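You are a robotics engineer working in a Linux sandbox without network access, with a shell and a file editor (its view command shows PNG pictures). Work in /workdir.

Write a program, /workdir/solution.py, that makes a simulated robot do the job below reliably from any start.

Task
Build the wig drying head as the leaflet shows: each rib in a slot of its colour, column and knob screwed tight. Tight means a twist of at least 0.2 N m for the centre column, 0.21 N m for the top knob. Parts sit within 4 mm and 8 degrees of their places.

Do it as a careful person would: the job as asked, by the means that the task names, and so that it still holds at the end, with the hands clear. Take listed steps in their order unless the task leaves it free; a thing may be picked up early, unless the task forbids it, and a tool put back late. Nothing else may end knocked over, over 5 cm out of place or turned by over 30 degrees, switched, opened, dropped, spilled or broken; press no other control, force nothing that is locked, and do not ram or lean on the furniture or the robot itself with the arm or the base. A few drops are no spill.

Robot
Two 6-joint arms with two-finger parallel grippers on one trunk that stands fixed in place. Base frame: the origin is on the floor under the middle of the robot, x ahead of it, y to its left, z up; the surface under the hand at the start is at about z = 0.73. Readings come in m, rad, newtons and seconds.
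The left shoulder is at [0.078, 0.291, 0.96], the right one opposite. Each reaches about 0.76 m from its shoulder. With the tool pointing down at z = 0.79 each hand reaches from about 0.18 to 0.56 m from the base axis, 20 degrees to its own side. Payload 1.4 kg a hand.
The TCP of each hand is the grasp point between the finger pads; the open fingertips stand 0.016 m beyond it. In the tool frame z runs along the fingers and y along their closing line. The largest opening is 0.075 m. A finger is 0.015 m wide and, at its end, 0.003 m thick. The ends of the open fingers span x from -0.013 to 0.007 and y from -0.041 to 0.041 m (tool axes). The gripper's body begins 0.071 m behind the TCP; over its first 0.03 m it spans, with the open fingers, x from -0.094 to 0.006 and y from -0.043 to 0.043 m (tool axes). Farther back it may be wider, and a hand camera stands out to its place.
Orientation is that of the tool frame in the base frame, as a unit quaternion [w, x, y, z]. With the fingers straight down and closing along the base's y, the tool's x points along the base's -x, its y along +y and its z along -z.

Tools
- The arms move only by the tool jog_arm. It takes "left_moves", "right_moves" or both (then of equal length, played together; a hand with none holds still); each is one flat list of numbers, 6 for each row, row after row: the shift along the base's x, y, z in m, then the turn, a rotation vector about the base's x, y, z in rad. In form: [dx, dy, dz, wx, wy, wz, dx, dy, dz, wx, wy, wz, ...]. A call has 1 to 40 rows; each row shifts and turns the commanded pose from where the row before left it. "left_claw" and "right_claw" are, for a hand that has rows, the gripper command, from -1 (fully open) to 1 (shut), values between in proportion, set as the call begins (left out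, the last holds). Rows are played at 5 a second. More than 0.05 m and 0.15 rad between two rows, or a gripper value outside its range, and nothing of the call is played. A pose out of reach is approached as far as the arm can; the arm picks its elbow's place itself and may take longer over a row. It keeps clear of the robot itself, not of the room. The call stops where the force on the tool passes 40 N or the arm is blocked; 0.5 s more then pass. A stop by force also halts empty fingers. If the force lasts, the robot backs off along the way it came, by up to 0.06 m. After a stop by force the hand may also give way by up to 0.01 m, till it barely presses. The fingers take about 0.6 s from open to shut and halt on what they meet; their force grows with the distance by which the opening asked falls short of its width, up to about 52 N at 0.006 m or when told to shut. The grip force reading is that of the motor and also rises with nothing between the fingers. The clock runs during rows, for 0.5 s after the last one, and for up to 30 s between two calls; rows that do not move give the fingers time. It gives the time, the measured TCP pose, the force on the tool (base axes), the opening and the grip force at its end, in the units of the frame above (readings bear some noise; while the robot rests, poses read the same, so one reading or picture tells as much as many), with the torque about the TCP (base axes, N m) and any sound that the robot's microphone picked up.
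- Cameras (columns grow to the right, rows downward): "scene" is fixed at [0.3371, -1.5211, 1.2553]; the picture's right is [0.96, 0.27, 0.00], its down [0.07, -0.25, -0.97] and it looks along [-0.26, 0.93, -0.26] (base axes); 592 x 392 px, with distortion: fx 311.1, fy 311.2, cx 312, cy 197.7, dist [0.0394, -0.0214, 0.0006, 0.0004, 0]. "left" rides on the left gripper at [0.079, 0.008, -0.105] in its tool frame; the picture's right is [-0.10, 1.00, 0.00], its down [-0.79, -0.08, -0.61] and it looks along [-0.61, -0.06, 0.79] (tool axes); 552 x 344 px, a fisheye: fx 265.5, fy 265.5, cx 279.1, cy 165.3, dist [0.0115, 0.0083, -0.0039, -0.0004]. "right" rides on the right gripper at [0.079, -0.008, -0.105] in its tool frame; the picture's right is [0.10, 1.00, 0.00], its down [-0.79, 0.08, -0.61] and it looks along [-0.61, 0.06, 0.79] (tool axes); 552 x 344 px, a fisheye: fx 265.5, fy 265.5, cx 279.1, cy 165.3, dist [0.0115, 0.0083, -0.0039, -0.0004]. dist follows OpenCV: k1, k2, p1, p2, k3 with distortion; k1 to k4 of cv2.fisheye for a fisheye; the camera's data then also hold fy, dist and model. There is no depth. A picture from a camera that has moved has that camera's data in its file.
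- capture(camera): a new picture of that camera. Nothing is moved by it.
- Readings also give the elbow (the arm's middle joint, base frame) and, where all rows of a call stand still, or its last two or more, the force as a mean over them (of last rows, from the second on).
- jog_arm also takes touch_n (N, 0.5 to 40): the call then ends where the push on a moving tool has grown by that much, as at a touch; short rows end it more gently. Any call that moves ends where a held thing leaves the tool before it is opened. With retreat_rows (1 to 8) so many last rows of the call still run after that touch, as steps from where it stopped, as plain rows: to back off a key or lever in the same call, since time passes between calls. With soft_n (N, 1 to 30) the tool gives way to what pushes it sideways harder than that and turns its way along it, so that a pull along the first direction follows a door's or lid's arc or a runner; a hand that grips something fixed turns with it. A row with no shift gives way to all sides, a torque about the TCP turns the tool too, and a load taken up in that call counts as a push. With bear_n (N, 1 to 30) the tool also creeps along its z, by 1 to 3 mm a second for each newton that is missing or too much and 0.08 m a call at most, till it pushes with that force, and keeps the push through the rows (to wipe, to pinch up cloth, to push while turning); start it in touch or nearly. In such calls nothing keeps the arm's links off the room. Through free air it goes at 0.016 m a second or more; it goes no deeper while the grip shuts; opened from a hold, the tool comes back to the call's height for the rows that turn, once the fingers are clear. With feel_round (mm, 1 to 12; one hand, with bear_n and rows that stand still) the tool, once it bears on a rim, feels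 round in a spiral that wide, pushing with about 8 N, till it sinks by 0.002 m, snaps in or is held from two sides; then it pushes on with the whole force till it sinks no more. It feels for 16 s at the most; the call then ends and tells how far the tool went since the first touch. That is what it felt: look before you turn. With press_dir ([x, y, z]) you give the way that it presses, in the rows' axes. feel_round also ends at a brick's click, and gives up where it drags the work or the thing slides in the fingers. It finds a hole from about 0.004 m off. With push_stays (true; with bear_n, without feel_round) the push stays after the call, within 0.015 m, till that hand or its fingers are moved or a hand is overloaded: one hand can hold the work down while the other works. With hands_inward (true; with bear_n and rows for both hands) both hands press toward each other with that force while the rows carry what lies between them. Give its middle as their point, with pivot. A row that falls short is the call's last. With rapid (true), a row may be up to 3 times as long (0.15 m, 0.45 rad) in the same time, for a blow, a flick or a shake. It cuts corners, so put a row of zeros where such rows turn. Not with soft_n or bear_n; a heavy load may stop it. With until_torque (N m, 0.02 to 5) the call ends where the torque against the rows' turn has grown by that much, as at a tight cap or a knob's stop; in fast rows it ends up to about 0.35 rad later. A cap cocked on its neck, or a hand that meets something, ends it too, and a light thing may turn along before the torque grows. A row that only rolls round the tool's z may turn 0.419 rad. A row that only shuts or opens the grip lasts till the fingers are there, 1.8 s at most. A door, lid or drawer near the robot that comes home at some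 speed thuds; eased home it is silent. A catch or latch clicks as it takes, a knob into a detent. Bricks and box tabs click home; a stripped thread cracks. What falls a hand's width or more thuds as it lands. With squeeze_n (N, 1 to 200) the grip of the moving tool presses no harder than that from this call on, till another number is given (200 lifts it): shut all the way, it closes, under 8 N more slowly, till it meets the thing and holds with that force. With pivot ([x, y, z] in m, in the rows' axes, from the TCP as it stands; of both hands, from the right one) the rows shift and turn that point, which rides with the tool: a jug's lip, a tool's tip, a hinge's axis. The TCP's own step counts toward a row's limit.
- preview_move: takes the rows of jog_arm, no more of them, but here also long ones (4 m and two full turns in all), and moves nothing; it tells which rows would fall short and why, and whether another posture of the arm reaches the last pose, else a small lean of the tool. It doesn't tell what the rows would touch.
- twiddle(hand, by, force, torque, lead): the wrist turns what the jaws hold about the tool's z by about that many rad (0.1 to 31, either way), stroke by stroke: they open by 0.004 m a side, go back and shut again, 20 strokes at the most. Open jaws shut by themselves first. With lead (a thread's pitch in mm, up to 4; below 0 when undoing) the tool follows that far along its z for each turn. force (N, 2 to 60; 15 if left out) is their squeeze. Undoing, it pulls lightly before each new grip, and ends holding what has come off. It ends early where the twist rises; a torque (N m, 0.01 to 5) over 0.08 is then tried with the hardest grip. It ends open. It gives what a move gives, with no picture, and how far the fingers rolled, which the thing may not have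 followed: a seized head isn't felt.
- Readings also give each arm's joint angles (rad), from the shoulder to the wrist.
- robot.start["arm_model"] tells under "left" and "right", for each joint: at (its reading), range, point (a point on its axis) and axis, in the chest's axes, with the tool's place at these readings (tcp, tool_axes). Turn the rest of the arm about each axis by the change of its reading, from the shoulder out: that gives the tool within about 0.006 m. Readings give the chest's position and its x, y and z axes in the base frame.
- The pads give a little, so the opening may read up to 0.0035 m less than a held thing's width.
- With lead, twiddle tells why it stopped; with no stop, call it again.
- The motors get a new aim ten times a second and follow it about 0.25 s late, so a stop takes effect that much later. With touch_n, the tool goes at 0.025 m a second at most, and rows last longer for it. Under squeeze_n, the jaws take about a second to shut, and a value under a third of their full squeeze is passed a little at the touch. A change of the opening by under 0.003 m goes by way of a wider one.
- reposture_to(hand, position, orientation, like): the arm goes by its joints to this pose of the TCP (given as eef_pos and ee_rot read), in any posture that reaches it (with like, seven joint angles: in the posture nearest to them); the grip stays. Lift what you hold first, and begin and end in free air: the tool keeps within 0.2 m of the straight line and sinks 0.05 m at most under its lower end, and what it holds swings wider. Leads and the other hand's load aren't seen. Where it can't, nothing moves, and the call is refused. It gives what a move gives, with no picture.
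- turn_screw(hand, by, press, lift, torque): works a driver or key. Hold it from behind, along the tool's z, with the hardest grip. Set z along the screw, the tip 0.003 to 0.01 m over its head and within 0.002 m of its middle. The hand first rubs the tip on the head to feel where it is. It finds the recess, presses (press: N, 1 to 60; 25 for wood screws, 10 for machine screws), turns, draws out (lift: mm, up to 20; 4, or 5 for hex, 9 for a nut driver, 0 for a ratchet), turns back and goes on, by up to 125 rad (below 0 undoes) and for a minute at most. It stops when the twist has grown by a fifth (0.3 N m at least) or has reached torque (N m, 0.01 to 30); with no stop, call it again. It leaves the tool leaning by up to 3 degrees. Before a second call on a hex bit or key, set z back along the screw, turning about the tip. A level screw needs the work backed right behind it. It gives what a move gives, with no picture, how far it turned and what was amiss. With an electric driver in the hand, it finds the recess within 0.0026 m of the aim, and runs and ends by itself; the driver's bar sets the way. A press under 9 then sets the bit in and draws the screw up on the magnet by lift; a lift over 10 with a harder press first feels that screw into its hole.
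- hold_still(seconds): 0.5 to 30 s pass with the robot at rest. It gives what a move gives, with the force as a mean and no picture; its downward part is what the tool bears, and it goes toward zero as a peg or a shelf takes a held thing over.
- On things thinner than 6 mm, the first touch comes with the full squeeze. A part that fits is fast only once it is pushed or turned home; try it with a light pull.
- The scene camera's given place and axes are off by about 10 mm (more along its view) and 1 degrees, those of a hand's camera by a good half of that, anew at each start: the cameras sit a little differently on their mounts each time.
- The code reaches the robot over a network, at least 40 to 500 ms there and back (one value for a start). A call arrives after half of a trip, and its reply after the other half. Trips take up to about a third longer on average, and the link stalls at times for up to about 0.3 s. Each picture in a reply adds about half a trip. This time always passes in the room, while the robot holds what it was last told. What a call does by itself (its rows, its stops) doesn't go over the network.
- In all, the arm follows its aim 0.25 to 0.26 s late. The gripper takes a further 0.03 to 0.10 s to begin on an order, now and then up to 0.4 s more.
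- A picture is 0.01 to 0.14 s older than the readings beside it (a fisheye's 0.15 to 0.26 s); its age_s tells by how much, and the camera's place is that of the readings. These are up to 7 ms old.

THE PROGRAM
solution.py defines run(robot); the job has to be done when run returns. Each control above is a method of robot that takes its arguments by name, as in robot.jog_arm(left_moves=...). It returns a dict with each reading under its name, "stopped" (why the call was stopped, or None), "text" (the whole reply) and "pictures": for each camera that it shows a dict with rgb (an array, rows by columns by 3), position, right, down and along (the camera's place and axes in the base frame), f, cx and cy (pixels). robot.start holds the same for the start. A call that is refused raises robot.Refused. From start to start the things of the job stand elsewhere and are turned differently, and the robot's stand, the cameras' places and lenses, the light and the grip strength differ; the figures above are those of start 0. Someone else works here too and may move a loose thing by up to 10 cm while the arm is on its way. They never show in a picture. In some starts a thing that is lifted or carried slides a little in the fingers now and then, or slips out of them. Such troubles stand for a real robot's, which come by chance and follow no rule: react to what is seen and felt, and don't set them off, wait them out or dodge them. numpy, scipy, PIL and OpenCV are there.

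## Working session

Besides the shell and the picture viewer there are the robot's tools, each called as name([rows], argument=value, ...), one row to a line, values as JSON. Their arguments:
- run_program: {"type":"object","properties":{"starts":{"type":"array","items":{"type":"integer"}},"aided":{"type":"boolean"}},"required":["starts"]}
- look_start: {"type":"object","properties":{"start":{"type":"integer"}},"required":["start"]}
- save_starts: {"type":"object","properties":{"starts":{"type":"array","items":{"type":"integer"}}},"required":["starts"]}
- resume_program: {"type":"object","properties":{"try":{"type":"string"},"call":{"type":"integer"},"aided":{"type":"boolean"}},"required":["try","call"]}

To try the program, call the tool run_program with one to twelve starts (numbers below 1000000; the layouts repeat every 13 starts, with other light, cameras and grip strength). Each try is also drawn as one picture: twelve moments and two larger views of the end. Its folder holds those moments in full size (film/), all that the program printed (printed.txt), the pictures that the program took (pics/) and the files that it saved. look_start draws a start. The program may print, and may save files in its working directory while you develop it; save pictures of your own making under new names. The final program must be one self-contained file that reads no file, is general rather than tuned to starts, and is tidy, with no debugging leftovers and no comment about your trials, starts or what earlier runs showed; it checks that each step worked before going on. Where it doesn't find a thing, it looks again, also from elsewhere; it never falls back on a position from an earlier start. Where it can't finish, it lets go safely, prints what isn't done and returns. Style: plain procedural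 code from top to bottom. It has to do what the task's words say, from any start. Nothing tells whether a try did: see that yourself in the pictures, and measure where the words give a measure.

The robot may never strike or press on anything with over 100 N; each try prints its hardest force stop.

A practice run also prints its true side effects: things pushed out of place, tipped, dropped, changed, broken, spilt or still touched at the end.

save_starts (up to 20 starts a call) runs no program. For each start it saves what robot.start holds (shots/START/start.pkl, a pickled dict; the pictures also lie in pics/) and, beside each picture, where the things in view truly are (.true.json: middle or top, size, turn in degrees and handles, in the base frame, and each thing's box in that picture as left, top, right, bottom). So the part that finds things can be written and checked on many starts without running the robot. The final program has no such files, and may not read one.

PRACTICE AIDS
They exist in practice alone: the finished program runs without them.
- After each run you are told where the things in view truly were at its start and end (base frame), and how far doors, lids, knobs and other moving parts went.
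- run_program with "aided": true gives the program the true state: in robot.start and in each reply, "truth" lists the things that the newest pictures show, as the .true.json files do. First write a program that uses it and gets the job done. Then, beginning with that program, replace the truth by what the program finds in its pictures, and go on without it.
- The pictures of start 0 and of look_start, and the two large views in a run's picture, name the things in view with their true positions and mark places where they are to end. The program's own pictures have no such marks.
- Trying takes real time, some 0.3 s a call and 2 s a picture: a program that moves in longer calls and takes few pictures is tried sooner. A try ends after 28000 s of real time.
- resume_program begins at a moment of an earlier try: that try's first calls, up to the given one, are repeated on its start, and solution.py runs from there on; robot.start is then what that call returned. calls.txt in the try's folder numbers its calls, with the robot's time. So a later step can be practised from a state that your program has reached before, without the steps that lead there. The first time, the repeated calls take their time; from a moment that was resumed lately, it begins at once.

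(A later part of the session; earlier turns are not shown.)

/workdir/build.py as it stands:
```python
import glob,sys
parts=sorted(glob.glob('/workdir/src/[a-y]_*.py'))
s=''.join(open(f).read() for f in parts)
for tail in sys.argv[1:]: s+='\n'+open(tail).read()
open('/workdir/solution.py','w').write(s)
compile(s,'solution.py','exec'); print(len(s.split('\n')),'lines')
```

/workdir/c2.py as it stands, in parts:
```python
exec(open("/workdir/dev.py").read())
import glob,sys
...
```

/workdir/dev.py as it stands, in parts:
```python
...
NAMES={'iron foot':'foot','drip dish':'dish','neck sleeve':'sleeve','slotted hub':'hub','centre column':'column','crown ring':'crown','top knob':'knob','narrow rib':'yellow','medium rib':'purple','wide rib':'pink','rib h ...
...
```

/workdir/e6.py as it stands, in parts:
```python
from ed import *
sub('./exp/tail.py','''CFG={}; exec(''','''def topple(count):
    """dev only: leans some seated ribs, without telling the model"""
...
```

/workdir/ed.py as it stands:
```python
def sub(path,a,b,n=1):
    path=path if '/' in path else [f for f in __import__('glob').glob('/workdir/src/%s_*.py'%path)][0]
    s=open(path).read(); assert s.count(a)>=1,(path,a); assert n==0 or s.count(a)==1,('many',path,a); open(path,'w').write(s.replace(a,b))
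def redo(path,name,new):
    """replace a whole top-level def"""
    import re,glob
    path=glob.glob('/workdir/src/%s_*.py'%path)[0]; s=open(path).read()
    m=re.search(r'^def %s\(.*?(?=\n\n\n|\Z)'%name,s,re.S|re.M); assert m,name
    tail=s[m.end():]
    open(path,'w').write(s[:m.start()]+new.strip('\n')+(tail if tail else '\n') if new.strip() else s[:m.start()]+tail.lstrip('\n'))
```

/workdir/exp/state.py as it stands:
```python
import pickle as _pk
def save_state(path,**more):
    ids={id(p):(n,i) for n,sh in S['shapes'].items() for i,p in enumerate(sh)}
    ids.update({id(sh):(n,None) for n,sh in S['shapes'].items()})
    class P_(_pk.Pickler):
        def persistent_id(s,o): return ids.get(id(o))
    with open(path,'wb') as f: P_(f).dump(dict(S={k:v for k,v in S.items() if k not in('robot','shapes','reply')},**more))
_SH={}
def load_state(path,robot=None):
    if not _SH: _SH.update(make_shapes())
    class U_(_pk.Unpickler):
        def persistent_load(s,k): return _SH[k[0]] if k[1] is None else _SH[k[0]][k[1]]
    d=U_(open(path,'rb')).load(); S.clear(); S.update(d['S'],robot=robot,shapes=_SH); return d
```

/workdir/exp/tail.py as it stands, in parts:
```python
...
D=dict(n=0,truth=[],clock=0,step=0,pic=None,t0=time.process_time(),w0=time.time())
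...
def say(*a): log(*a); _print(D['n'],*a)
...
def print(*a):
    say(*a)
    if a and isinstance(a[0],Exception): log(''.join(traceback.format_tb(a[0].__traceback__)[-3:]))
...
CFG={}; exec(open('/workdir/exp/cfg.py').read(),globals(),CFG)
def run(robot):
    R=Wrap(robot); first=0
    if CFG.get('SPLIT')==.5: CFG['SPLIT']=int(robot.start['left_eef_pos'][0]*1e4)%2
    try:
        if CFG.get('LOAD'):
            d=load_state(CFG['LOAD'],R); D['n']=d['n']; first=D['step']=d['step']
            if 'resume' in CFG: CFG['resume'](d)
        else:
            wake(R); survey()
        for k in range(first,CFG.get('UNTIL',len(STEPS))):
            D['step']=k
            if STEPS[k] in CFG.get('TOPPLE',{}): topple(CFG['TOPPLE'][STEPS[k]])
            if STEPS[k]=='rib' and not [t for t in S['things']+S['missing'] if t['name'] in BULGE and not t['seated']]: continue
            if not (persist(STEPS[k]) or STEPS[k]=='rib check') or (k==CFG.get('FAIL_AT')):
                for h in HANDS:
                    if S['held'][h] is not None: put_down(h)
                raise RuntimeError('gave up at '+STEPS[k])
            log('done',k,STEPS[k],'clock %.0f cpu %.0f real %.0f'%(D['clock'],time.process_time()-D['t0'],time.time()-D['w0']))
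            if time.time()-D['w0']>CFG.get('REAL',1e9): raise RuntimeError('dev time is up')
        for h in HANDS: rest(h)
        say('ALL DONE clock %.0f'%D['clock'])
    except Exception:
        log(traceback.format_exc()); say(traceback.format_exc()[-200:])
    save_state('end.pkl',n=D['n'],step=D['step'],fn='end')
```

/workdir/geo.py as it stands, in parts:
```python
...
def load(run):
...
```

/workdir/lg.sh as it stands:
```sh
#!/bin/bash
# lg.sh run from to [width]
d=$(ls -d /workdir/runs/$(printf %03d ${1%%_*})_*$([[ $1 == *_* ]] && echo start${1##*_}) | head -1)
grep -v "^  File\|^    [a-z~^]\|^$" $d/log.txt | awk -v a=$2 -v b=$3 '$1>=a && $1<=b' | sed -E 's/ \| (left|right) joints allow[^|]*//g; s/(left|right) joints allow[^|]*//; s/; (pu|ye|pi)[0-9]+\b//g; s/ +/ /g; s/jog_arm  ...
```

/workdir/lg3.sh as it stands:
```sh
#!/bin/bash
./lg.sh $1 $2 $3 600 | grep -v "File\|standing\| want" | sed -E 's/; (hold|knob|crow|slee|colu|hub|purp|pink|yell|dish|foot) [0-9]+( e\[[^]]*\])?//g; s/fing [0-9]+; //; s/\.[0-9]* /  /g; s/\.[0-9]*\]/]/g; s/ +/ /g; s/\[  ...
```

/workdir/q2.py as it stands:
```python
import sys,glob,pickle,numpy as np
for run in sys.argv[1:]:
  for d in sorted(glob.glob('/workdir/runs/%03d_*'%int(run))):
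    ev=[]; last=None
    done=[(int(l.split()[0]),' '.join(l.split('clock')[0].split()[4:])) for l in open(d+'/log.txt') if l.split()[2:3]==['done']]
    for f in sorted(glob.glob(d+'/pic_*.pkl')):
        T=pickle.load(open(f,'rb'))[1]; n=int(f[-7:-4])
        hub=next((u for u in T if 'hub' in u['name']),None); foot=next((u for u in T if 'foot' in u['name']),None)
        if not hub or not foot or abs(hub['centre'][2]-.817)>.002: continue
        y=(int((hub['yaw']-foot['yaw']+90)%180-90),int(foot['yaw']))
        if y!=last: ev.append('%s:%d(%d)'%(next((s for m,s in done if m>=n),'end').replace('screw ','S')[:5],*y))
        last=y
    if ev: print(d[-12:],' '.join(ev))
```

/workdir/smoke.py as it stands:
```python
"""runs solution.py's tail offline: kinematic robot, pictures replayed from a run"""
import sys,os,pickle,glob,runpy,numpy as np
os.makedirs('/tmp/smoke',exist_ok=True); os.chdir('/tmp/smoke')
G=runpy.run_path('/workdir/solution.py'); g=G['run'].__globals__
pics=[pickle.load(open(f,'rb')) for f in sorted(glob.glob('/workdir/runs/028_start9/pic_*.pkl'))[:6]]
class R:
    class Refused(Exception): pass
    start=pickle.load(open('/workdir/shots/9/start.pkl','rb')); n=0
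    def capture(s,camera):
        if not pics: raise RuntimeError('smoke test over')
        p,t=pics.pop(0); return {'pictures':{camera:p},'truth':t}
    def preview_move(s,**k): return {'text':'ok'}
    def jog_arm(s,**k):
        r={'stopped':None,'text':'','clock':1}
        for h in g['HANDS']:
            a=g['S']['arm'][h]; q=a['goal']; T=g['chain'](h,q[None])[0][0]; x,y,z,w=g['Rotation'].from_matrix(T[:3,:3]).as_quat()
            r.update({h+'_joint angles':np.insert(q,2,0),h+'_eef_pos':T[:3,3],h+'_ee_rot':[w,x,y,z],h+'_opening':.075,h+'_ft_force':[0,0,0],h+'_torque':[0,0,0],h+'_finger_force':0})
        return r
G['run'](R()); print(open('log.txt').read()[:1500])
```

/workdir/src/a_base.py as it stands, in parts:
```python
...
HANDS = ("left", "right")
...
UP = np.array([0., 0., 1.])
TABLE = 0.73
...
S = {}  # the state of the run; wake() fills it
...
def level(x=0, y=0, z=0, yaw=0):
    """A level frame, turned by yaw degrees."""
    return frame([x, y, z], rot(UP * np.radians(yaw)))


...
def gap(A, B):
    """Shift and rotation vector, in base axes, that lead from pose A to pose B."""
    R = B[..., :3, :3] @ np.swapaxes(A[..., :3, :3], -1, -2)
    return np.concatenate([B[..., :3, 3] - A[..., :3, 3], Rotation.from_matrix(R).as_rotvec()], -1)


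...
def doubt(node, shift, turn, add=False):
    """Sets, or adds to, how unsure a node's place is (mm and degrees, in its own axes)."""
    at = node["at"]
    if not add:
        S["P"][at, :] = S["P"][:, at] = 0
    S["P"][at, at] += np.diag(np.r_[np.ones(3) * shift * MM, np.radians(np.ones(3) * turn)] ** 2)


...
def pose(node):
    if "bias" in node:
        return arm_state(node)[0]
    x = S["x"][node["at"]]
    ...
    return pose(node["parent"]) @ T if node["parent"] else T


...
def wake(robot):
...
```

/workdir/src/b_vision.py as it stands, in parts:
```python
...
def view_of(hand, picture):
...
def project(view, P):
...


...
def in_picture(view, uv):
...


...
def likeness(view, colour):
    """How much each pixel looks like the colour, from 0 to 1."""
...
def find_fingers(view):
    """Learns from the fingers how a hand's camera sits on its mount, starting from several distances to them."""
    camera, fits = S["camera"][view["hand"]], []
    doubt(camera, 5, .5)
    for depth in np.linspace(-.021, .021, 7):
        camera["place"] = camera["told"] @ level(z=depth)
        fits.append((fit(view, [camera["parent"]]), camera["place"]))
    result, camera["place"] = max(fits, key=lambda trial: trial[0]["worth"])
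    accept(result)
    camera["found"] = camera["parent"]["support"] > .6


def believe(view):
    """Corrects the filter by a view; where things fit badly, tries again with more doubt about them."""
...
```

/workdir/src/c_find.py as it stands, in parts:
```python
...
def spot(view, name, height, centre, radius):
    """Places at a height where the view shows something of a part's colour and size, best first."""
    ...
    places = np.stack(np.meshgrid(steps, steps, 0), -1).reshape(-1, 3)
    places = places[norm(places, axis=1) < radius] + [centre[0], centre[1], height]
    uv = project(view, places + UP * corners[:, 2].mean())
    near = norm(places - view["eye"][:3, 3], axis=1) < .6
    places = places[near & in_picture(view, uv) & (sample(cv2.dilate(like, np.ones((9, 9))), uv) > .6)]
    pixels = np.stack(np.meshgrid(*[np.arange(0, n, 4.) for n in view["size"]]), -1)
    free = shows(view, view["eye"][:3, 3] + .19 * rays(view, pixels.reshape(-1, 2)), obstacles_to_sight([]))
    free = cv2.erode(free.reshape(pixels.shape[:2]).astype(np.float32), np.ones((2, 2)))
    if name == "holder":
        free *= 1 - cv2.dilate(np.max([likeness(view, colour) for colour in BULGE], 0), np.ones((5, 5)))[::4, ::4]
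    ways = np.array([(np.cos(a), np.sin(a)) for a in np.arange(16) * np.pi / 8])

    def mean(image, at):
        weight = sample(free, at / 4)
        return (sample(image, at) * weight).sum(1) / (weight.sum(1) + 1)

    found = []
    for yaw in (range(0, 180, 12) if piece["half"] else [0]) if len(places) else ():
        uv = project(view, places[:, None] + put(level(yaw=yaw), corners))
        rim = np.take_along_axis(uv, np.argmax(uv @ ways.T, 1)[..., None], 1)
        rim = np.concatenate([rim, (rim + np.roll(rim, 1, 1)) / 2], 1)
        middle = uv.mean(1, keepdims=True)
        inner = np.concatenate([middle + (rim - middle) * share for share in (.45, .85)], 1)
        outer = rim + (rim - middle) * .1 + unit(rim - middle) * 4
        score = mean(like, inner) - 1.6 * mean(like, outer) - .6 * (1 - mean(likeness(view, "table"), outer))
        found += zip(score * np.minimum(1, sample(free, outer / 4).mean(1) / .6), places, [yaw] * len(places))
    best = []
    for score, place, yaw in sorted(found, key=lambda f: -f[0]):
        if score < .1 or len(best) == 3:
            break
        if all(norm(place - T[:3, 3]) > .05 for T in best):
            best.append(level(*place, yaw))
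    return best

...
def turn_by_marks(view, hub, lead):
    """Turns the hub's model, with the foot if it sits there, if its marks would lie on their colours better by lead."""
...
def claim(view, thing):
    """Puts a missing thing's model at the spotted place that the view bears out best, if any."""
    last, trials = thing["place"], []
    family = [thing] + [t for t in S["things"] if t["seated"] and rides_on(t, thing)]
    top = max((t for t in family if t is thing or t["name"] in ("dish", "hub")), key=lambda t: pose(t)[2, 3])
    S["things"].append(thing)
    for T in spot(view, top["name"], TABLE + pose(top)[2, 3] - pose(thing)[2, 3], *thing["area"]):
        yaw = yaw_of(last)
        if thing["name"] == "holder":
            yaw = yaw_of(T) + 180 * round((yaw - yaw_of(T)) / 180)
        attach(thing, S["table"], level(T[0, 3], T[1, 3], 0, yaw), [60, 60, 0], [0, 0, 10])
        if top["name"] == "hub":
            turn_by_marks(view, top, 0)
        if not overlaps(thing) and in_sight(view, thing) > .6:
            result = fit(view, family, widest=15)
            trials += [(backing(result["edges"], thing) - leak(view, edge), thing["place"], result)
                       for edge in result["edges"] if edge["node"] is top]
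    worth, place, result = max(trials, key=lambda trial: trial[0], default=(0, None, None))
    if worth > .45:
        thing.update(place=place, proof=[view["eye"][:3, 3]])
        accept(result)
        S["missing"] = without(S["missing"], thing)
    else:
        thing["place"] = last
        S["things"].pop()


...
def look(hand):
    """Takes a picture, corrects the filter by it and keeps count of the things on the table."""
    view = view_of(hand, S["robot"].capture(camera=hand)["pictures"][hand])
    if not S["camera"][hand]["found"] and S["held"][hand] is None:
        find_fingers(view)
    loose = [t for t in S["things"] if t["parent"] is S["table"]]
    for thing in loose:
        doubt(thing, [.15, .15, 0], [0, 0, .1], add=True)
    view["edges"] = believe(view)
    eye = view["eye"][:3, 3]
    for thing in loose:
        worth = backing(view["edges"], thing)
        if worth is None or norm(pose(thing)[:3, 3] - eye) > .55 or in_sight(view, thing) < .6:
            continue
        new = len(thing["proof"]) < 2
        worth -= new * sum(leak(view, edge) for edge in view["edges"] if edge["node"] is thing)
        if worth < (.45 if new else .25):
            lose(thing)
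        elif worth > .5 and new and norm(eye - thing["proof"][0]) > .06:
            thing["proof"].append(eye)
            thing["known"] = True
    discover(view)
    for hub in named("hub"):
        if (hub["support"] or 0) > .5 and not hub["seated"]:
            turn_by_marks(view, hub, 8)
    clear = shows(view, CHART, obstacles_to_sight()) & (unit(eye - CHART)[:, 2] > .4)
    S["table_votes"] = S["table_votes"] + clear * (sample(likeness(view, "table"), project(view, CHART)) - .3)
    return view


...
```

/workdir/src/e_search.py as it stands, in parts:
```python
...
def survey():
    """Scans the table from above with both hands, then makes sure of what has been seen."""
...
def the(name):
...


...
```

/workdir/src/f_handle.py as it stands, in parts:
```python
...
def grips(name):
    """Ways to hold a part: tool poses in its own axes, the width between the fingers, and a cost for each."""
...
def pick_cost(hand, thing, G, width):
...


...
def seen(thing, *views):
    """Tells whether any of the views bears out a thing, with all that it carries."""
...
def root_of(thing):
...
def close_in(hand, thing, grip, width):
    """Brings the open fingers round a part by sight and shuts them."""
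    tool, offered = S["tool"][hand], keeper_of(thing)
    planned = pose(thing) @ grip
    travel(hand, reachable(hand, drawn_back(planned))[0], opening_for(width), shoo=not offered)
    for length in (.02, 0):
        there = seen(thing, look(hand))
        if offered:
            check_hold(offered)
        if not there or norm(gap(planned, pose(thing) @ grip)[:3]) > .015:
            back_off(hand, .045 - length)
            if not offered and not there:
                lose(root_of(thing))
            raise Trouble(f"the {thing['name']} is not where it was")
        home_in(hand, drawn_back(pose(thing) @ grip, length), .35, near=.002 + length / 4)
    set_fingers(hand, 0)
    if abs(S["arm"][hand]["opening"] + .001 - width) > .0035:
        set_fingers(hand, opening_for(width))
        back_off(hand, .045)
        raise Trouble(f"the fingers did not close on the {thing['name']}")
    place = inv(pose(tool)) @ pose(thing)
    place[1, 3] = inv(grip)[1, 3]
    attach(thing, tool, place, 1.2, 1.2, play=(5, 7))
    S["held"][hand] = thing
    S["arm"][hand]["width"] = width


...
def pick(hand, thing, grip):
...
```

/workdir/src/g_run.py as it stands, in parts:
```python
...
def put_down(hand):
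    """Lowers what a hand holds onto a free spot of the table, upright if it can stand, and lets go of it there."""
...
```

```bash
cd /workdir && python3 - <<'EOF'
from ed import *
sub('b','    doubt(camera, 5, .5)\n','    doubt(camera, 8, .5)\n')
sub('b','camera["parent"]["support"] > .6','camera["parent"]["support"] > .65')
sub('c','''    if not S["camera"][hand]["found"] and S["held"][hand] is None:
''','''    if not S["camera"][hand]["found"] and S["arm"][hand]["opening"] > .07:
''')
EOF
(python3 c2.py 0 > /tmp/a & python3 c2.py 1 > /tmp/b; wait); cat /tmp/a /tmp/b
```

```text
120 l 1/94 1/86 1/94 1/94  | l 1/97 1/86 0/98 1/88  | r 0/89 1/90 0/91 1/90  | r 0/96 0/95 1/93 1/94 
122 l 2/79 1/70 2/71 1/74  | l 2/91 1/80 1/89 1/80  | r 1/72 1/71 1/71 2/71  | r 0/81 0/80 1/79 1/82 
128 l 1/76 1/71 1/76 1/78  | l 2/81 2/82 0/82 1/69  | r 0/84 2/74 1/88 1/78  | r 0/92 2/87 1/87 1/92 
132 l 1/88 1/89 2/87 2/77  | l 1/92 1/84 1/87 1/93  | r 1/97 1/97 1/88 1/96  | r 1/96 2/78 1/95 0/95 
134 l 1/70 1/76 2/71 1/69  | l 1/81 1/71 2/78 1/78  | r 1/79 1/76 1/68 1/75  | r 1/86 0/87 1/84 1/85 
136 l 2/68 1/71 2/62 1/67  | l 2/77 1/71 1/72 1/67  | r 1/92 1/92 0/92 1/93  | r 1/95 1/96 1/95 1/95 
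140 l 1/89 0/88 1/76 2/70  | l 0/99 1/100 2/83 0/99  | r 1/95 1/93 1/95 2/95  | r 1/97 1/94 1/95 1/83 
142 l 1/94 0/96 1/93 1/94  | l 1/93 1/93 1/92 2/79  | r 1/88 1/87 1/88 1/87  | r 1/94 1/94 1/80 1/77 
144 l 2/91 1/83 4/70!2/94  | l 2/96 3/78!1/79 2/90  | r 1/90 1/88 1/89 2/73  | r 1/99 1/97 0/99 2/83 
146 l 1/96 1/97 1/88 2/93  | l 1/92 2/91 1/94 1/90  | r 1/99 2/96 1/99 1/98  | r 1/93 23/19?1/94 0/95 
148 l 1/94 1/89 1/94 1/91  | l 1/90 1/83 1/89 1/86  | r 1/92 0/92 1/93 1/90  | r 1/94 2/73 0/94 1/93 
150 l 1/78 3/86!4/77!3/56? | l 1/82 2/93 0/82 1/91  | r 1/80 1/73 1/79 1/81  | r 1/90 2/85 1/91 1/90 
121 l 1/92 1/94 1/89 1/95  | l 1/94 1/79 18/37?1/76  | r 0/97 0/97 0/97 1/94  | r 0/94 1/94 1/91 1/92 
127 l 1/84 2/83 2/86 1/89  | l 1/79 2/74 1/78 3/72! | r 1/96 0/96 1/95 1/95  | r 1/95 0/94 1/95 1/93 
129 l 1/90 1/90 1/90 1/89  | l 0/94 1/94 0/94 1/92  | r 1/87 2/74 1/86 1/82  | r 1/92 2/85 2/85 1/92 
133 l 1/92 1/93 1/93 2/84  | l 1/90 1/82 2/86 1/90  | r 1/96 1/96 1/93 1/98  | r 1/95 1/76 1/97 0/96 
135 l 1/91 1/92 1/92 0/90  | l 1/81 1/82 1/85 1/84  | r 1/90 1/91 1/89 1/87  | r 1/95 0/95 1/95 1/95 
137 l 1/93 1/90 2/88 1/94  | l 2/94 1/81 1/94 1/95  | r 1/86 1/86 0/85 1/86  | r 1/94 1/94 0/94 1/94 
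141 l 1/86 0/78 2/72 2/53  | l 1/88 1/88 2/73 0/88  | r 13/93!13/86!13/92!14/91! | r 13/93!14/92!14/90!13/73!
143 l 2/58 1/59 1/55 1/51  | l 1/59 1/62 1/61 7/48? | r 1/92 1/92 1/85 1/91  | r 1/91 1/92 1/75 1/76 
145 l 1/73 1/79 7/45?1/71  | l 2/68 2/63 1/60 1/73  | r 0/97 1/99 0/97 2/82  | r 0/96 1/96 1/97 2/80 
147 l 1/95 1/96 1/93 1/95  | l 1/92 1/92 1/97 1/93  | r 1/93 2/72 1/91 0/94  | r 0/91 31/20?1/85 0/91 
149 l 2/77 1/76 2/80 2/76  | l 2/78 1/77 1/85 1/83  | r 1/95 0/96 1/92 1/93  | r 1/96 2/71 0/96 1/95 
151 l 1/90 2/67 3/46?2/67  | l 1/92 1/87 0/92 1/92  | r 0/92 1/87 0/89 1/91  | r 0/98 1/92 1/96 0/98 
```

```bash
cd /workdir && cat > c3.py <<'EOF'
exec(open("/workdir/dev.py").read())
import glob,sys
np.set_printoptions(precision=1,suppress=True,linewidth=200)
R=None; rng=np.random.default_rng(1); SHIFT=float(sys.argv[1])
jobs=[('143',602,737),('151',553,620),('151',832,970),('140',514,514),('147',707,765),('150',509,580)]
for s,a,b in jobs[int(sys.argv[2])::2]:
    out=''
    for f in sorted(glob.glob('runs/040_start%s/look_*.pkl'%s)):
        if not a<=int(f[-7:-4])<=b: continue
        hand=load_state(f,R)['hand']; pic,T=pickle.load(open(f.replace('look_','pic_'),'rb'))
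        foot=next((t for t in S['missing'] if t['name']=='foot'),None)
        if foot is None: continue
        true=pose(foot).copy(); view=view_of(hand,pic); believe(view)
        if not in_picture(view,project(view,true[:3,3]+UP*.09)) or norm(view['eye'][:3,3]-true[:3,3])>.5: out+='.'; continue
        foot['area']=(true[:2,3],.14)
        if SHIFT: t=rng.uniform(0,7); foot['place']=level(SHIFT*np.cos(t),SHIFT*np.sin(t))@foot['place']; foot['area']=(pose(foot)[:2,3],.14)
        claim(view,foot)
        if any(t is foot for t in S['missing']): out+='-'
        else:
            e=gap(true,pose(foot)); out+='Y' if norm(e[:3])<.008 and abs(e[5])<.09 else '[%.0f %.0f]'%(norm(e[:3])*1e3,np.degrees(e[5]))
    print(s,a,out,flush=True)
EOF
(python3 c3.py 0 0 > /tmp/a & python3 c3.py 0 1 > /tmp/b; wait); cat /tmp/a /tmp/b
python3 - <<'EOF'
from ed import *
sub('c','''    if name == "holder":
        free *= 1''','''    if name in ("holder", "hub"):  # ribs may stand in them
        free *= 1''')
sub('c','''        score = mean(like, inner) - 1.6 * mean(like, outer) - .6 * (1 - mean(likeness(view, "table"), outer))
''','''        score = mean(like, inner) - 1.6 * mean(like, outer) - .6 * (1 - mean(ground, outer))
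''')
sub('c','''    ways = np.array([(np.cos(a), np.sin(a)) for a in np.arange(16) * np.pi / 8])
''','''    ground = likeness(view, "table") + likeness(view, "teal") * (height > TABLE + .01)
    ways = np.array([(np.cos(a), np.sin(a)) for a in np.arange(16) * np.pi / 8])
''')
EOF
echo; (python3 c3.py .06 0 > /tmp/a & python3 c3.py .06 1 > /tmp/b; wait); cat /tmp/a /tmp/b
```

```text
143 602 -----.-.---...-.-...-.-.--..--...-.-..--...--
151 832 -----....-..-..-..----.-.Y--.-..----.---.--.--
147 707 -----..---.---..-.
151 553 ------..--....--.-..--.
140 514 -
150 509 -----...-.Y---.....-...

143 602 YYYY-.Y.--Y...-.-...-.Y.YY..Y-...-.-..[29 90]-...-[16 63]
151 832 YYYYY....-..-..-..Y[75 -0]Y-.Y.YYY.-..-YY-.YY-.YY.YY
147 707 -YYYY..-YY.[2 89]YY..Y.
151 553 YYYYY-..[74 1]-....Y-.-..--.
140 514 -
150 509 --YY-...-.Y---.....Y...
```

```bash
cd /workdir && python3 - <<'EOF'
from ed import *
sub('c','''    S["things"].append(thing)
    for T in spot(view, top["name"], TABLE + pose(top)[2, 3] - pose(thing)[2, 3], *thing["area"]):
''','''    places = spot(view, top["name"], TABLE + pose(top)[2, 3] - pose(thing)[2, 3], *thing["area"])
    S["things"].append(thing)
    for T in places + [pose(thing)] * (top is not thing):  # a head that is partly built may not have moved at all
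''')
sub('c','''            turn_by_marks(view, top, 0)
''','''            turn_by_marks(view, top, 4 * top["seated"])
''')
sub('f','''        there = seen(thing, look(hand))
''','''        there = seen(root_of(thing) if thing["seated"] else thing, look(hand))
''')
EOF
for s in 0 .06; do (python3 c3.py $s 0 > /tmp/a & python3 c3.py $s 1 > /tmp/b; wait); cat /tmp/a /tmp/b; echo; done; ./lg3.sh 40_145 636 670 150 | head -50; ./lg3.sh 40_146 100 130 150 | head -50
```

```text
143 602 -Y-YY.Y.--Y...Y.-...-.Y.-Y..--...[1 -90].-..[29 -90]-...-[16 62]
151 832 YYYYY....-..-..-..Y[75 -0]YY.Y.YY-.-..-YY-.YYY.YY.YY
147 707 -YYYY..-YY.Y-Y..Y.
151 553 YYYYY-..-[76 1]....Y-.Y..-Y.
140 514 -
150 509 Y-YYY...-.Y-YY.....Y...

143 602 YYYY-.Y.--Y...Y.-...-.Y.-Y..Y-...-.-..[29 90]-...-[16 63]
151 832 YYYYY....-..Y..-..Y[75 -0]Y-.Y.YYY.-..-YY-.YY-.YY.YY
147 707 -YYYY..-YY.[2 89]-Y..Y.
151 553 -YYYY-..[74 1]-....Y-.-..--.
140 514 -
150 509 --YY-...-.Y-Y-.....Y...

 637 1186 r 14 [673 -309 787] F [0 -0 1] op 74 
 638 1186 look r fing 98
 639 1188 r 3 [694 -308 767] F [-1 -1 0] op 74 
 640 1188 look r fing 99
 641 1190 r 2 [707 -307 751] F [-9 0 0] op 74 
 642 1191 r 1 [708 -306 751] F [2 -0 1] op 64 
 643 1192 r 1 [708 -307 751] F [3 0 -0] op 64 
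 644 1193 r 4 [709 -309 774] F [1 0 -1] op 64 
 644 1193 > mount right crown
 646 1199 r 18 [302 38 983] F [4 4 1] op 64 
 646 1199 > watch left crown
 648 1207 l 3 [225 98 1092] F [-1 0 -2] op 74 
 649 1207 look l fing 74
 650 1207 look r fing 98
 650 1207 > thread_in right crown
 651 1213 r 6 [307 32 976 ] F [-3 -1 -1] op 64 
 652 1214 r 1 [306 32 979 ] F [-0 0 -2] op 64 
 653 1214 look l fing 70
 654 1214 look r fing 92
 654 1214 out of the right arm's reach
 654 1214 > lift_out right crown
 655 1218 r 1 [307 33 978] F [3 2 1] op 64 
 656 1219 r 1 [306 33 978] F [-2 -1 -2] op 64 
 656 1219 out of the right arm's reach
 656 1219 > take_stock
 656 1219 > install crown
 656 1219 > mount right crown
 658 1224 r 4 [312 28 991] F [-0 -0 -1] op 64 
 658 1224 > watch left crown
 660 1232 l 3 [217 89 1073] F [0 -1 2] op 74 
 661 1232 look l fing 72
 662 1232 look r fing 96
 662 1232 > thread_in right crown
 663 1237 r 4 [313 31 980] F [-4 -2 -2] op 64 
 664 1237 look l fing 69
 665 1237 look r fing 95
 666 1246 r 30 [310 27 951] F [2 5 0] op 64 
 666 1246 > push_home right crown
 667 1247 r 2 [309 31 949] F [3 0 6] op 64 
 668 1247 look l fing 77
 669 1250 r 1 [309 31 949] F [-2 -3 -2 ] op 64 
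 670 1251 r 1 [309 32 950] F [0 -1 -0] op 75 
 100 237 r 17 [494 -154 809] F [-7 -3 -0] op 52 
 101 237 look r fing 92
 102 241 r 3 [490 -157 779 ] F [1 0 0] op 52 
 103 241 look r fing 94
 104 244 r 2 [492 -151 762] F [-4 -2 2 ] op 52 
 105 245 r 1 [498 -154 762] F [-8 -2 1 ] op 52 
 106 246 r 1 [489 -154 759] F [6 2 -1] op 52 
 107 248 r 1 [487 -154 760] F [0 -0 0 ] op 36 
 108 248 r 1 [488 -154 760] F [-0 0 0] op 36 
 109 250 r 3 [486 -156 779] F [-4 -1 -2] op 37 
 109 250 > mount right hub
 109 250 > rest left
 111 252 l 11 [324 31 847] F [0 -0 1] op 41 stopped in row 1 (right hand): the held thing left the tool; the commanded pose is now the measured one | 
 113 255 l 11 [294 318 1031] F [2 0 1] op 41 
 115 259 r 11 [306 48 877] F [0 1 0] op 0 
 115 259 the hub has slipped from the fingers
 115 259 > take_stock
 115 259 > write_off hub
 115 259 > lose hub
 115 259 > look_at left
 117 266 l 13 [427 193 940] F [-4 0 -1] op 75 
 118 266 look l fing 90
 118 266 > look_at right
 120 272 r 6 [421 -84 937] F [3 2 0] op 74 
 121 272 look r fing 91
 121 272 > install hub
 121 272 > pick right hub
 123 281 r 5 [492 -162 804] F [-6 -1 0] op 51 
 124 281 look r fing 93
 125 284 r 3 [485 -157 776] F [2 -0 1] op 51 
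 126 284 look r fing 92
 127 286 r 2 [485 -156 758] F [0 -1 2] op 51 
 128 287 r 1 [489 -157 760] F [-3 -1 -1] op 51 
 129 288 r 1 [488 -155 761] F [0 0 -1] op 51 
 130 290 r 1 [488 -156 762] F [3 0 -0] op 35 
```

```bash
cd /workdir && grep -H "slipped\|left the tool" runs/0[23]*/printed.txt runs/040*/printed.txt | grep -v raise | sed 's/runs.//; s/.printed.txt:/ /' | cut -c1-110; cat runs/03[0-8]*/printed.txt runs/040*/printed.txt | grep -v "^ \|tight\|ALL DONE\|misplaced\|seen out" | sed -E 's/^[0-9]+ //; s/(purple|pink|yellow)/rib/; s/(left|right)/X/g' | cut -c1-70 | sort | uniq -c | sort -rn | head -40; ls -d runs/03[0-8]_* runs/040_* | wc -l
```

```text
031_start103 630 the left hand was stopped: stopped in row 17 (left hand): the held thing left the tool; the c
031_start103 659 the left hand was stopped: stopped in row 17 (left hand): the held thing left the tool; the c
031_start103 668 the left hand was stopped: stopped in row 19 (left hand): the held thing left the tool; the c
031_start107 53 the left hand was stopped: stopped in row 12 (left hand): the held thing left the tool; the co
033_start115 55 the left hand was stopped: stopped in row 1 (left hand): the held thing left the tool; the com
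040_start146 115 the hub has slipped from the fingers
     48 the rib does not go in
     42 index 0 is out of bounds for axis 0 with size 0
     40 the fingers did not close on the foot
     21 the X hand was stopped: out of reach
     16 
     13 the foot is not where it was
     12 the head is built
     11 no way to take the knob to its place
     10 the sleeve is not where it was
     10 the foot is not to be found
      8 the hub does not go in
      7 no room to start the rib
      7 Traceback (most recent call last):
      5 the fingers did not close on the hub
      5 the fingers did not close on the crown
      5 the crown is not where it was
      5 RuntimeError: gave up at foot
      5 <run_path>.Trouble: giving up at the step 'rib'
      4 the rib is not where it was
      4 the knob does not go in
      4 00, in run
      3 the hub is not where it was
      3 the fingers have missed the knob
      3 the dish is not where it was
      3 out of the X arm's reach
      2 the X hand was stopped: stopped in row 17 (X hand): the held thing X t
      2 no room to start the crown
      2 <run_path>.Trouble: giving up at the step 'knob'
      2 0, in run
      1 zigzag turn [296.  182.6 996.8] [ 2. -6. 26.] None []
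      1 zigzag [296.7 182.8 996.4] [ 2. -8. 24.] None []
      1 up [359.5 213.1 977.9] [ 72. 130. 154.] None ['X hand out of reach, ap
      1 tiny: 9.6 each [297.7 150.9 998.8] [  0. -12.  -2.] None []
      1 the knob is not where it was
      1 the hub has slipped from the fingers
      1 the X hand was stopped: stopped in row 3 (X hand): the force on the to
      1 the X hand was stopped: stopped in row 19 (X hand): the held thing X t
      1 the X hand was stopped: stopped in row 12 (X hand): the held thing X t
      1 the X hand was stopped: stopped in row 1 (X hand): the held thing X th
      1 the X arm would meet the robot
79
```

```bash
cd /workdir && python3 q2.py 40 | cut -c1-160; python3 - <<'EOF'
from ed import *
sub('./exp/tail.py','''            wake(R); survey()
''','''            wake(R); survey()
            for name in CFG.get('PUTDOWN',()):
                thing=the(name); G,width,liking=grips(name); costs={h:pick_cost(h,thing,G,width)+liking/2 for h in HANDS}; h=min(HANDS,key=lambda h:costs[h].min())
                try: pick(h,thing,G[np.argmin(costs[h])]); put_down(h); look(h); say('put down',name,pose(thing)[:3,3]*1e3,[(u['centre'],u['tilt']) for u in D['truth'] if NAMES.get(u['name'])==name and norm(np.array(u['centre'])-pose(thing)[:3,3])<.12])
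                except Trouble as e: say(name,e)
''')
EOF
cat > exp/cfg.py <<'EOF'
SPLIT=0
SKIP_RIBS=1
REAL=5400
PUTDOWN=['column','sleeve','hub','crown','pink']
UNTIL=0
EOF
python3 build.py exp/tail.py && python3 smoke.py | head -5
```

```text
040_start140 hub:1(-69) hub:3(-69) colum:3(-70) Scolu:0(-70) rib:0(-69) rib:-1(-69) rib c:0(-70) Sknob:-2(-70)
040_start141 hub:1(-68) hub:3(-68) colum:2(-68) Scolu:0(-68) rib:1(-68) rib c:0(-68) rib c:1(-68) rib c:0(-68)
040_start142 hub:1(-70) hub:3(-70) Scolu:-1(-70) Sknob:-2(-70)
040_start143 hub:0(-23) hub:3(-23) colum:2(-23) Scolu:-1(-23) rib:-1(-22) rib c:-2(-22) Sknob:-3(-23)
040_start144 hub:0(-70) hub:2(-70) colum:2(-71) Scolu:0(-71) rib:-1(-71) rib:0(-71) rib:-1(-71) rib:0(-71) rib c:-1(-71) Sknob:-2(-71)
040_start145 hub:0(-115) hub:3(-115) colum:3(-116) Scolu:1(-116) rib:0(-116) rib:1(-116) rib:0(-116) rib:1(-116) rib c:0(-116) Sknob:-1(-116)
040_start146 hub:0(-68) hub:3(-68) colum:2(-68) Scolu:-1(-68) Sknob:-3(-68) last :-3(-69)
040_start147 hub:1(-68) hub:3(-68) Scolu:2(-68) rib:1(-68) rib:1(-67) Sknob:-1(-67)
040_start148 hub:1(-68) hub:3(-68) colum:2(-68) Scolu:0(-68) Sknob:-3(-68)
040_start149 hub:0(-72) hub:2(-72) colum:2(-73) Scolu:-1(-73) rib:-2(-73) rib:-1(-73) rib:-2(-73) rib:-1(-73) rib c:-2(-73) Sknob:-4(-73) last :-3(-73)
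040_start150 hub:0(-69) hub:3(-69) colum:1(-69) Scolu:-1(-69) rib:-2(-69) rib:-1(-69) rib:-2(-69) rib:-1(-69) rib c:-2(-69) Sknob:-2(-70)
040_start151 hub:0(-68) hub:3(-68) colum:2(-69) Scolu:-1(-69) rib:0(-69) rib:1(-69) rib:0(-69) Sknob:-2(-69)
2345 lines
21 ~~~~~~^^^^^
  File "/workdir/smoke.py", line 10, in capture
    if not pics: raise RuntimeError('smoke test over')
                 ^^^^^^^^^^^^^^^^^^^^^^^^^^^^^^^^^^^^^
RuntimeError: smoke test over
```

run_program(starts=[141,153], aided=true)

```text
start 141: the program ran to its end; ended at 170 s after 117 calls; force stops 0; side effects: dh rib on the floor; picture: runs/041_start141/film.png
truly, at the start (base frame, m): iron foot middle [0.474, 0.071, 0.786], turned -71.0 degrees; drip dish middle [0.254, 0.158, 0.739], turned -55.0 degrees; neck sleeve middle [0.28, 0.295, 0.75], turned -69.0 degrees; slotted hub middle [0.477, -0.155, 0.743], turned -66.0 degrees; narrow rib middle [0.393, 0.334, 0.8], turned 9.0 degrees; medium rib middle [0.383, 0.424, 0.8], turned 9.0 degrees; wide rib middle [0.396, 0.38, 0.8], turned 9.0 degrees; medium rib middle [0.405, 0.29, 0.8], turned 9.0 degrees; narrow rib middle [0.662, -0.151, 0.8], turned 57.0 degrees; medium rib middle [0.627, -0.122, 0.8], turned 57.0 degrees; wide rib middle [0.743, -0.191, 0.8], turned 57.0 degrees; medium rib middle [0.703, -0.171, 0.8], turned 57.0 degrees; crown ring middle [0.601, -0.309, 0.736], turned -63.0 degrees; centre column middle [0.52, -0.34, 0.791], turned -22.0 degrees; top knob middle [0.259, 0.396, 0.739], turned -69.0 degrees; rib holder middle [0.397, 0.358, 0.739], turned -81.0 degrees
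truly, at the end (base frame, m): iron foot middle [0.474, 0.071, 0.786], turned -71.0 degrees; drip dish middle [0.254, 0.158, 0.739], turned -55.0 degrees; neck sleeve middle [0.449, 0.215, 0.75], turned -100.0 degrees; slotted hub middle [0.394, -0.085, 0.743], turned -64.0 degrees; narrow rib middle [0.393, 0.334, 0.8], turned 9.0 degrees; medium rib middle [0.383, 0.424, 0.8], turned 9.0 degrees; medium rib middle [0.405, 0.29, 0.8], turned 9.0 degrees; narrow rib middle [0.662, -0.151, 0.8], turned 57.0 degrees; medium rib middle [0.627, -0.122, 0.8], turned 57.0 degrees; wide rib middle [0.743, -0.191, 0.8], turned 57.0 degrees; medium rib middle [0.703, -0.171, 0.8], turned 57.0 degrees; crown ring middle [0.499, -0.254, 0.736], turned -125.0 degrees; centre column middle [0.335, 0.018, 0.791], turned 57.0 degrees; top knob middle [0.259, 0.396, 0.739], turned -69.0 degrees; rib holder middle [0.397, 0.358, 0.739], turned -81.0 degrees
43 put down column [339.   14.6 731.3] [([0.335, 0.018, 0.791], 0)]
61 put down sleeve [453.9 211.8 729.3] [([0.449, 0.215, 0.75], 0)]
79 put down hub [396.8 -87.8 731.2] [([0.394, -0.085, 0.743], 0)]
95 put down crown [ 499.7 -257.   730.6] [([0.499, -0.254, 0.736], 0)]
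113 put down pink [280.9 482.4 734.2] []
117 ALL DONE clock 170

start 153: the program ran to its end; ended at 158 s after 105 calls; force stops 0; side effects: none; picture: runs/041_start153/film.png
truly, at the start (base frame, m): iron foot middle [0.453, 0.036, 0.786], turned -83.0 degrees; drip dish middle [0.252, 0.173, 0.739], turned -58.0 degrees; neck sleeve middle [0.25, 0.314, 0.75], turned -83.0 degrees; slotted hub middle [0.481, -0.171, 0.743], turned -55.0 degrees; narrow rib middle [0.401, 0.302, 0.8], turned 30.0 degrees; medium rib middle [0.36, 0.383, 0.8], turned 30.0 degrees; wide rib middle [0.387, 0.346, 0.8], turned 30.0 degrees; medium rib middle [0.428, 0.266, 0.8], turned 30.0 degrees; narrow rib middle [0.664, -0.126, 0.8], turned 2.0 degrees; medium rib middle [0.668, -0.081, 0.8], turned 2.0 degrees; wide rib middle [0.676, -0.216, 0.8], turned 2.0 degrees; medium rib middle [0.67, -0.171, 0.8], turned 2.0 degrees; crown ring middle [0.67, -0.338, 0.736], turned -34.0 degrees; centre column middle [0.511, -0.334, 0.791], turned -36.0 degrees; top knob middle [0.248, 0.416, 0.739], turned -53.0 degrees; rib holder middle [0.397, 0.326, 0.739], turned -60.0 degrees
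truly, at the end (base frame, m): iron foot middle [0.453, 0.036, 0.786], turned -83.0 degrees; drip dish middle [0.252, 0.173, 0.739], turned -58.0 degrees; neck sleeve middle [0.409, 0.487, 0.75], turned 93.0 degrees; slotted hub middle [0.502, -0.197, 0.743], turned -59.0 degrees; narrow rib middle [0.401, 0.302, 0.8], turned 30.0 degrees; medium rib middle [0.36, 0.383, 0.8], turned 30.0 degrees; wide rib middle [0.331, 0.563, 0.765], turned -93.0 degrees; medium rib middle [0.425, 0.271, 0.8], turned 30.0 degrees; narrow rib middle [0.635, -0.054, 0.8], turned -37.0 degrees; medium rib middle [0.663, -0.026, 0.8], turned -37.0 degrees; wide rib middle [0.679, -0.203, 0.765], turned 143.0 degrees; medium rib middle [0.609, -0.097, 0.8], turned -37.0 degrees; crown ring middle [0.306, 0.022, 0.736], turned 5.0 degrees; centre column middle [0.534, -0.316, 0.791], turned -25.0 degrees; top knob middle [0.248, 0.416, 0.739], turned -53.0 degrees; rib holder middle [0.397, 0.326, 0.739], turned -60.0 degrees
34 put down column [ 534.1 -314.1  730.4] [([0.534, -0.316, 0.791], 0)]
50 put down sleeve [404.  491.1 736.8] [([0.409, 0.487, 0.75], 0)]
67 put down hub [ 514.4 -196.2  729.4] [([0.515, -0.199, 0.743], 0)]
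85 put down crown [302.2  22.4 730.5] [([0.306, 0.022, 0.736], 0)]
101 put down pink [303.5 459.5 737.2] [([0.329, 0.541, 0.771], 75)]
105 ALL DONE clock 158
```

```bash
cd /workdir && ./lg.sh 41_153 50 105 150 | grep -v "PREVIEW" | cut -c1-150
```

```text
 50 71 look l fing 82; hold 70 e[-5 3 -1]; slee 43 e[-5 4 7]; knob 94 e[-6 2 -1]
 50 71 put down sleeve [404. 491.1 736.8] [([0.409, 0.487, 0.75], 0)]
 50 71 > pick right hub
 52 78 r 15 [ 483.4 -169.2 810. ] F [ 0.8 -1. 1.1] op 51.7 
 53 78 look r fing 73; hub 84 e[-1 3 -1]; hold 95; colu 71 e[-0 4 -0]
 54 80 r 2 [ 482.1 -172. 783.3] F [1.5 1.9 1.1] op 51.7 
 55 80 look r fing 92; hub 80 e[-1 3 -1]; hold 95; colu 60 e[-0 4 -0]
 56 82 r 2 [ 481.5 -173.6 762.2] F [2.3 1. 0.9] op 51.7 
 57 83 r 1 [ 485.6 -172.5 763.5] F [-4.7 -2. 0.6] op 51.7 
 58 84 r 1 [ 486.9 -171.8 764.2] F [-2.6 -0.3 1.5] op 35.9 
 59 85 r 1 [ 486.9 -172.8 764.6] F [ 0.7 -0.5 -1.5] op 35.9 
 60 86 r 3 [ 483.6 -173.3 784.8] F [-0.1 -0.1 -3.4] op 35.9 
 62 89 r 3 [ 514.2 -204.3 802.1] F [-5.9 0.5 -1.6] op 35.9 
 63 91 r 5 [ 519. -203.3 763.8] F [3.8 0.3 4.7] op 35.9 
 64 92 r 1 [ 518.7 -202.9 764.9] F [ 0.7 0.5 -0.6] op 35.9 
 65 93 r 1 [ 518.8 -202.8 764.8] F [-2. -0.2 0. ] op 65.7 
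 66 94 r 3 [ 521.2 -202.5 799.6] F [-0.9 -0.1 -2. ] op 65.7 
 67 94 look r fing 79; hub 78 e[-1 3 -1]; hold 97 e[-0 4 -1]; colu 73 e[ 0 4 -0]
 67 94 put down hub [ 514.4 -196.2 729.4] [([0.515, -0.199, 0.743], 0)]
 67 94 > pick right crown
 69 102 r 21 [ 640.9 -349.8 789.8] F [ 0.4 -0.2 1.1] op 74.7 
 70 102 look r fing 94; hold 89; colu 86 e[ 0 4 -0]; crow 97 e[ 0 4 -0]
 71 104 r 3 [ 656.9 -344.4 769.7] F [-4.2 0.2 0.4] op 74.7 
 72 104 look r fing 82; hub 99 e[-0 3 -1]; hold 82; crow 97 e[ 0 4 -0]
 73 106 r 2 [ 664.6 -339.6 752.5] F [-9.9 0.3 1.7] op 74.7 
 74 107 r 1 [ 665.2 -343.5 751.3] F [-8. 1.8 2.3] op 74.7 
 75 108 r 1 [ 665.5 -339.8 749.9] F [ 8.4 -1.5 -0.7] op 74.7 
 76 110 r 1 [ 665.2 -339.3 750. ] F [ 4.5 -1. 0.5] op 65.0 
 77 110 r 1 [ 665.1 -340.3 749.7] F [ 5.8 -1. -0.5] op 65.0 
 78 112 r 3 [ 662.4 -339.3 767.2] F [-0.7 -0.2 -2.1] op 65.0 
 80 120 r 18 [299.7 23.9 799.9] F [ 2.4 2.9 -1. ] op 64.9 
 81 122 r 6 [300.1 18.2 747.5] F [-0.4 -1.2 3.2] op 64.9 
 82 123 r 1 [300.2 18.2 747.8] F [-1.3 -0.7 0.2] op 64.9 
 83 124 r 1 [300.4 18.2 747.8] F [-1.4 -0.6 0.2] op 75.1 
 84 125 r 3 [288.1 1. 776. ] F [ 1.3 2.9 -2.4] op 75.1 
 85 125 look r fing 85; foot 89 e[-2 2 -0]; dish 75 e[-4 2 -1]; hold 89 e[-5 2 -1]; knob 95 e[-6 1 -1]; crow 93 e[-4 0 1]; hold 24
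 85 125 put down crown [302.2 22.4 730.5] [([0.306, 0.022, 0.736], 0)]
 85 125 > pick left pink
 87 133 l 17 [382.9 343.4 892.3] F [6.4 1.8 0. ] op 20.7 
 88 133 look l fing 77; foot 93 e[-2 2 -0]; hold 95 e[-5 2 -1]; slee 81 e[-6 3 -0]; hold 42
 89 135 l 3 [384.9 342.8 863.2] F [0.3 0. 2.3] op 20.7 
 90 135 look l fing 77; foot 92 e[-2 2 -0]; hold 92 e[-5 2 -1]; slee 80 e[-6 3 -1]; hold 36
 91 137 l 2 [384.3 344.3 843.6] F [ 0.5 -0.2 1.3] op 20.7 
 92 138 l 1 [383.6 344.7 842.8] F [-1.4 -0.1 2.5] op 4.1 
 93 139 l 1 [383.1 344.9 843.2] F [-5.4 -2.2 -1. ] op 4.1 
 94 140 l 3 [386.2 344.8 868.5] F [ 0.6 0.3 -1.6] op 4.1 
 96 146 l 14 [311.4 464. 889.7] F [0.8 1.2 1. ] op 4.3 
 97 147 l 5 [310.9 461.5 844.2] F [0.4 2. 7.6] op 4.3 
 98 148 l 1 [310.6 461.5 844.8] F [-1.5 0.3 0.6] op 4.3 
 99 149 l 1 [310.8 461.4 844.8] F [-0.6 -0.5 0. ] op 34.0 
 100 150 l 3 [311.6 461.6 882.1] F [-0.7 -1.1 -2. ] op 34.0 
 101 150 > lose pink
 101 150 look l fing 76; hold 69 e[-5 2 -1]; slee 86 e[-6 3 -1]; knob 89 e[-5 1 -1]; pink 2 e[-23 -76 31] | missing pink
 101 150 put down pink [303.5 459.5 737.2] [([0.329, 0.541, 0.771], 75)]
 101 150 > rest left
 103 155 l 10 [ 304.6 315.1 1042.4] F [-0.4 0.6 -2.1] op 34.0 
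 103 155 > rest right
 105 158 r 11 [ 297.4 -318.9 1039.7] F [-1. 0.8 -2.5] op 75.1 
 105 158 ALL DONE clock 158
```

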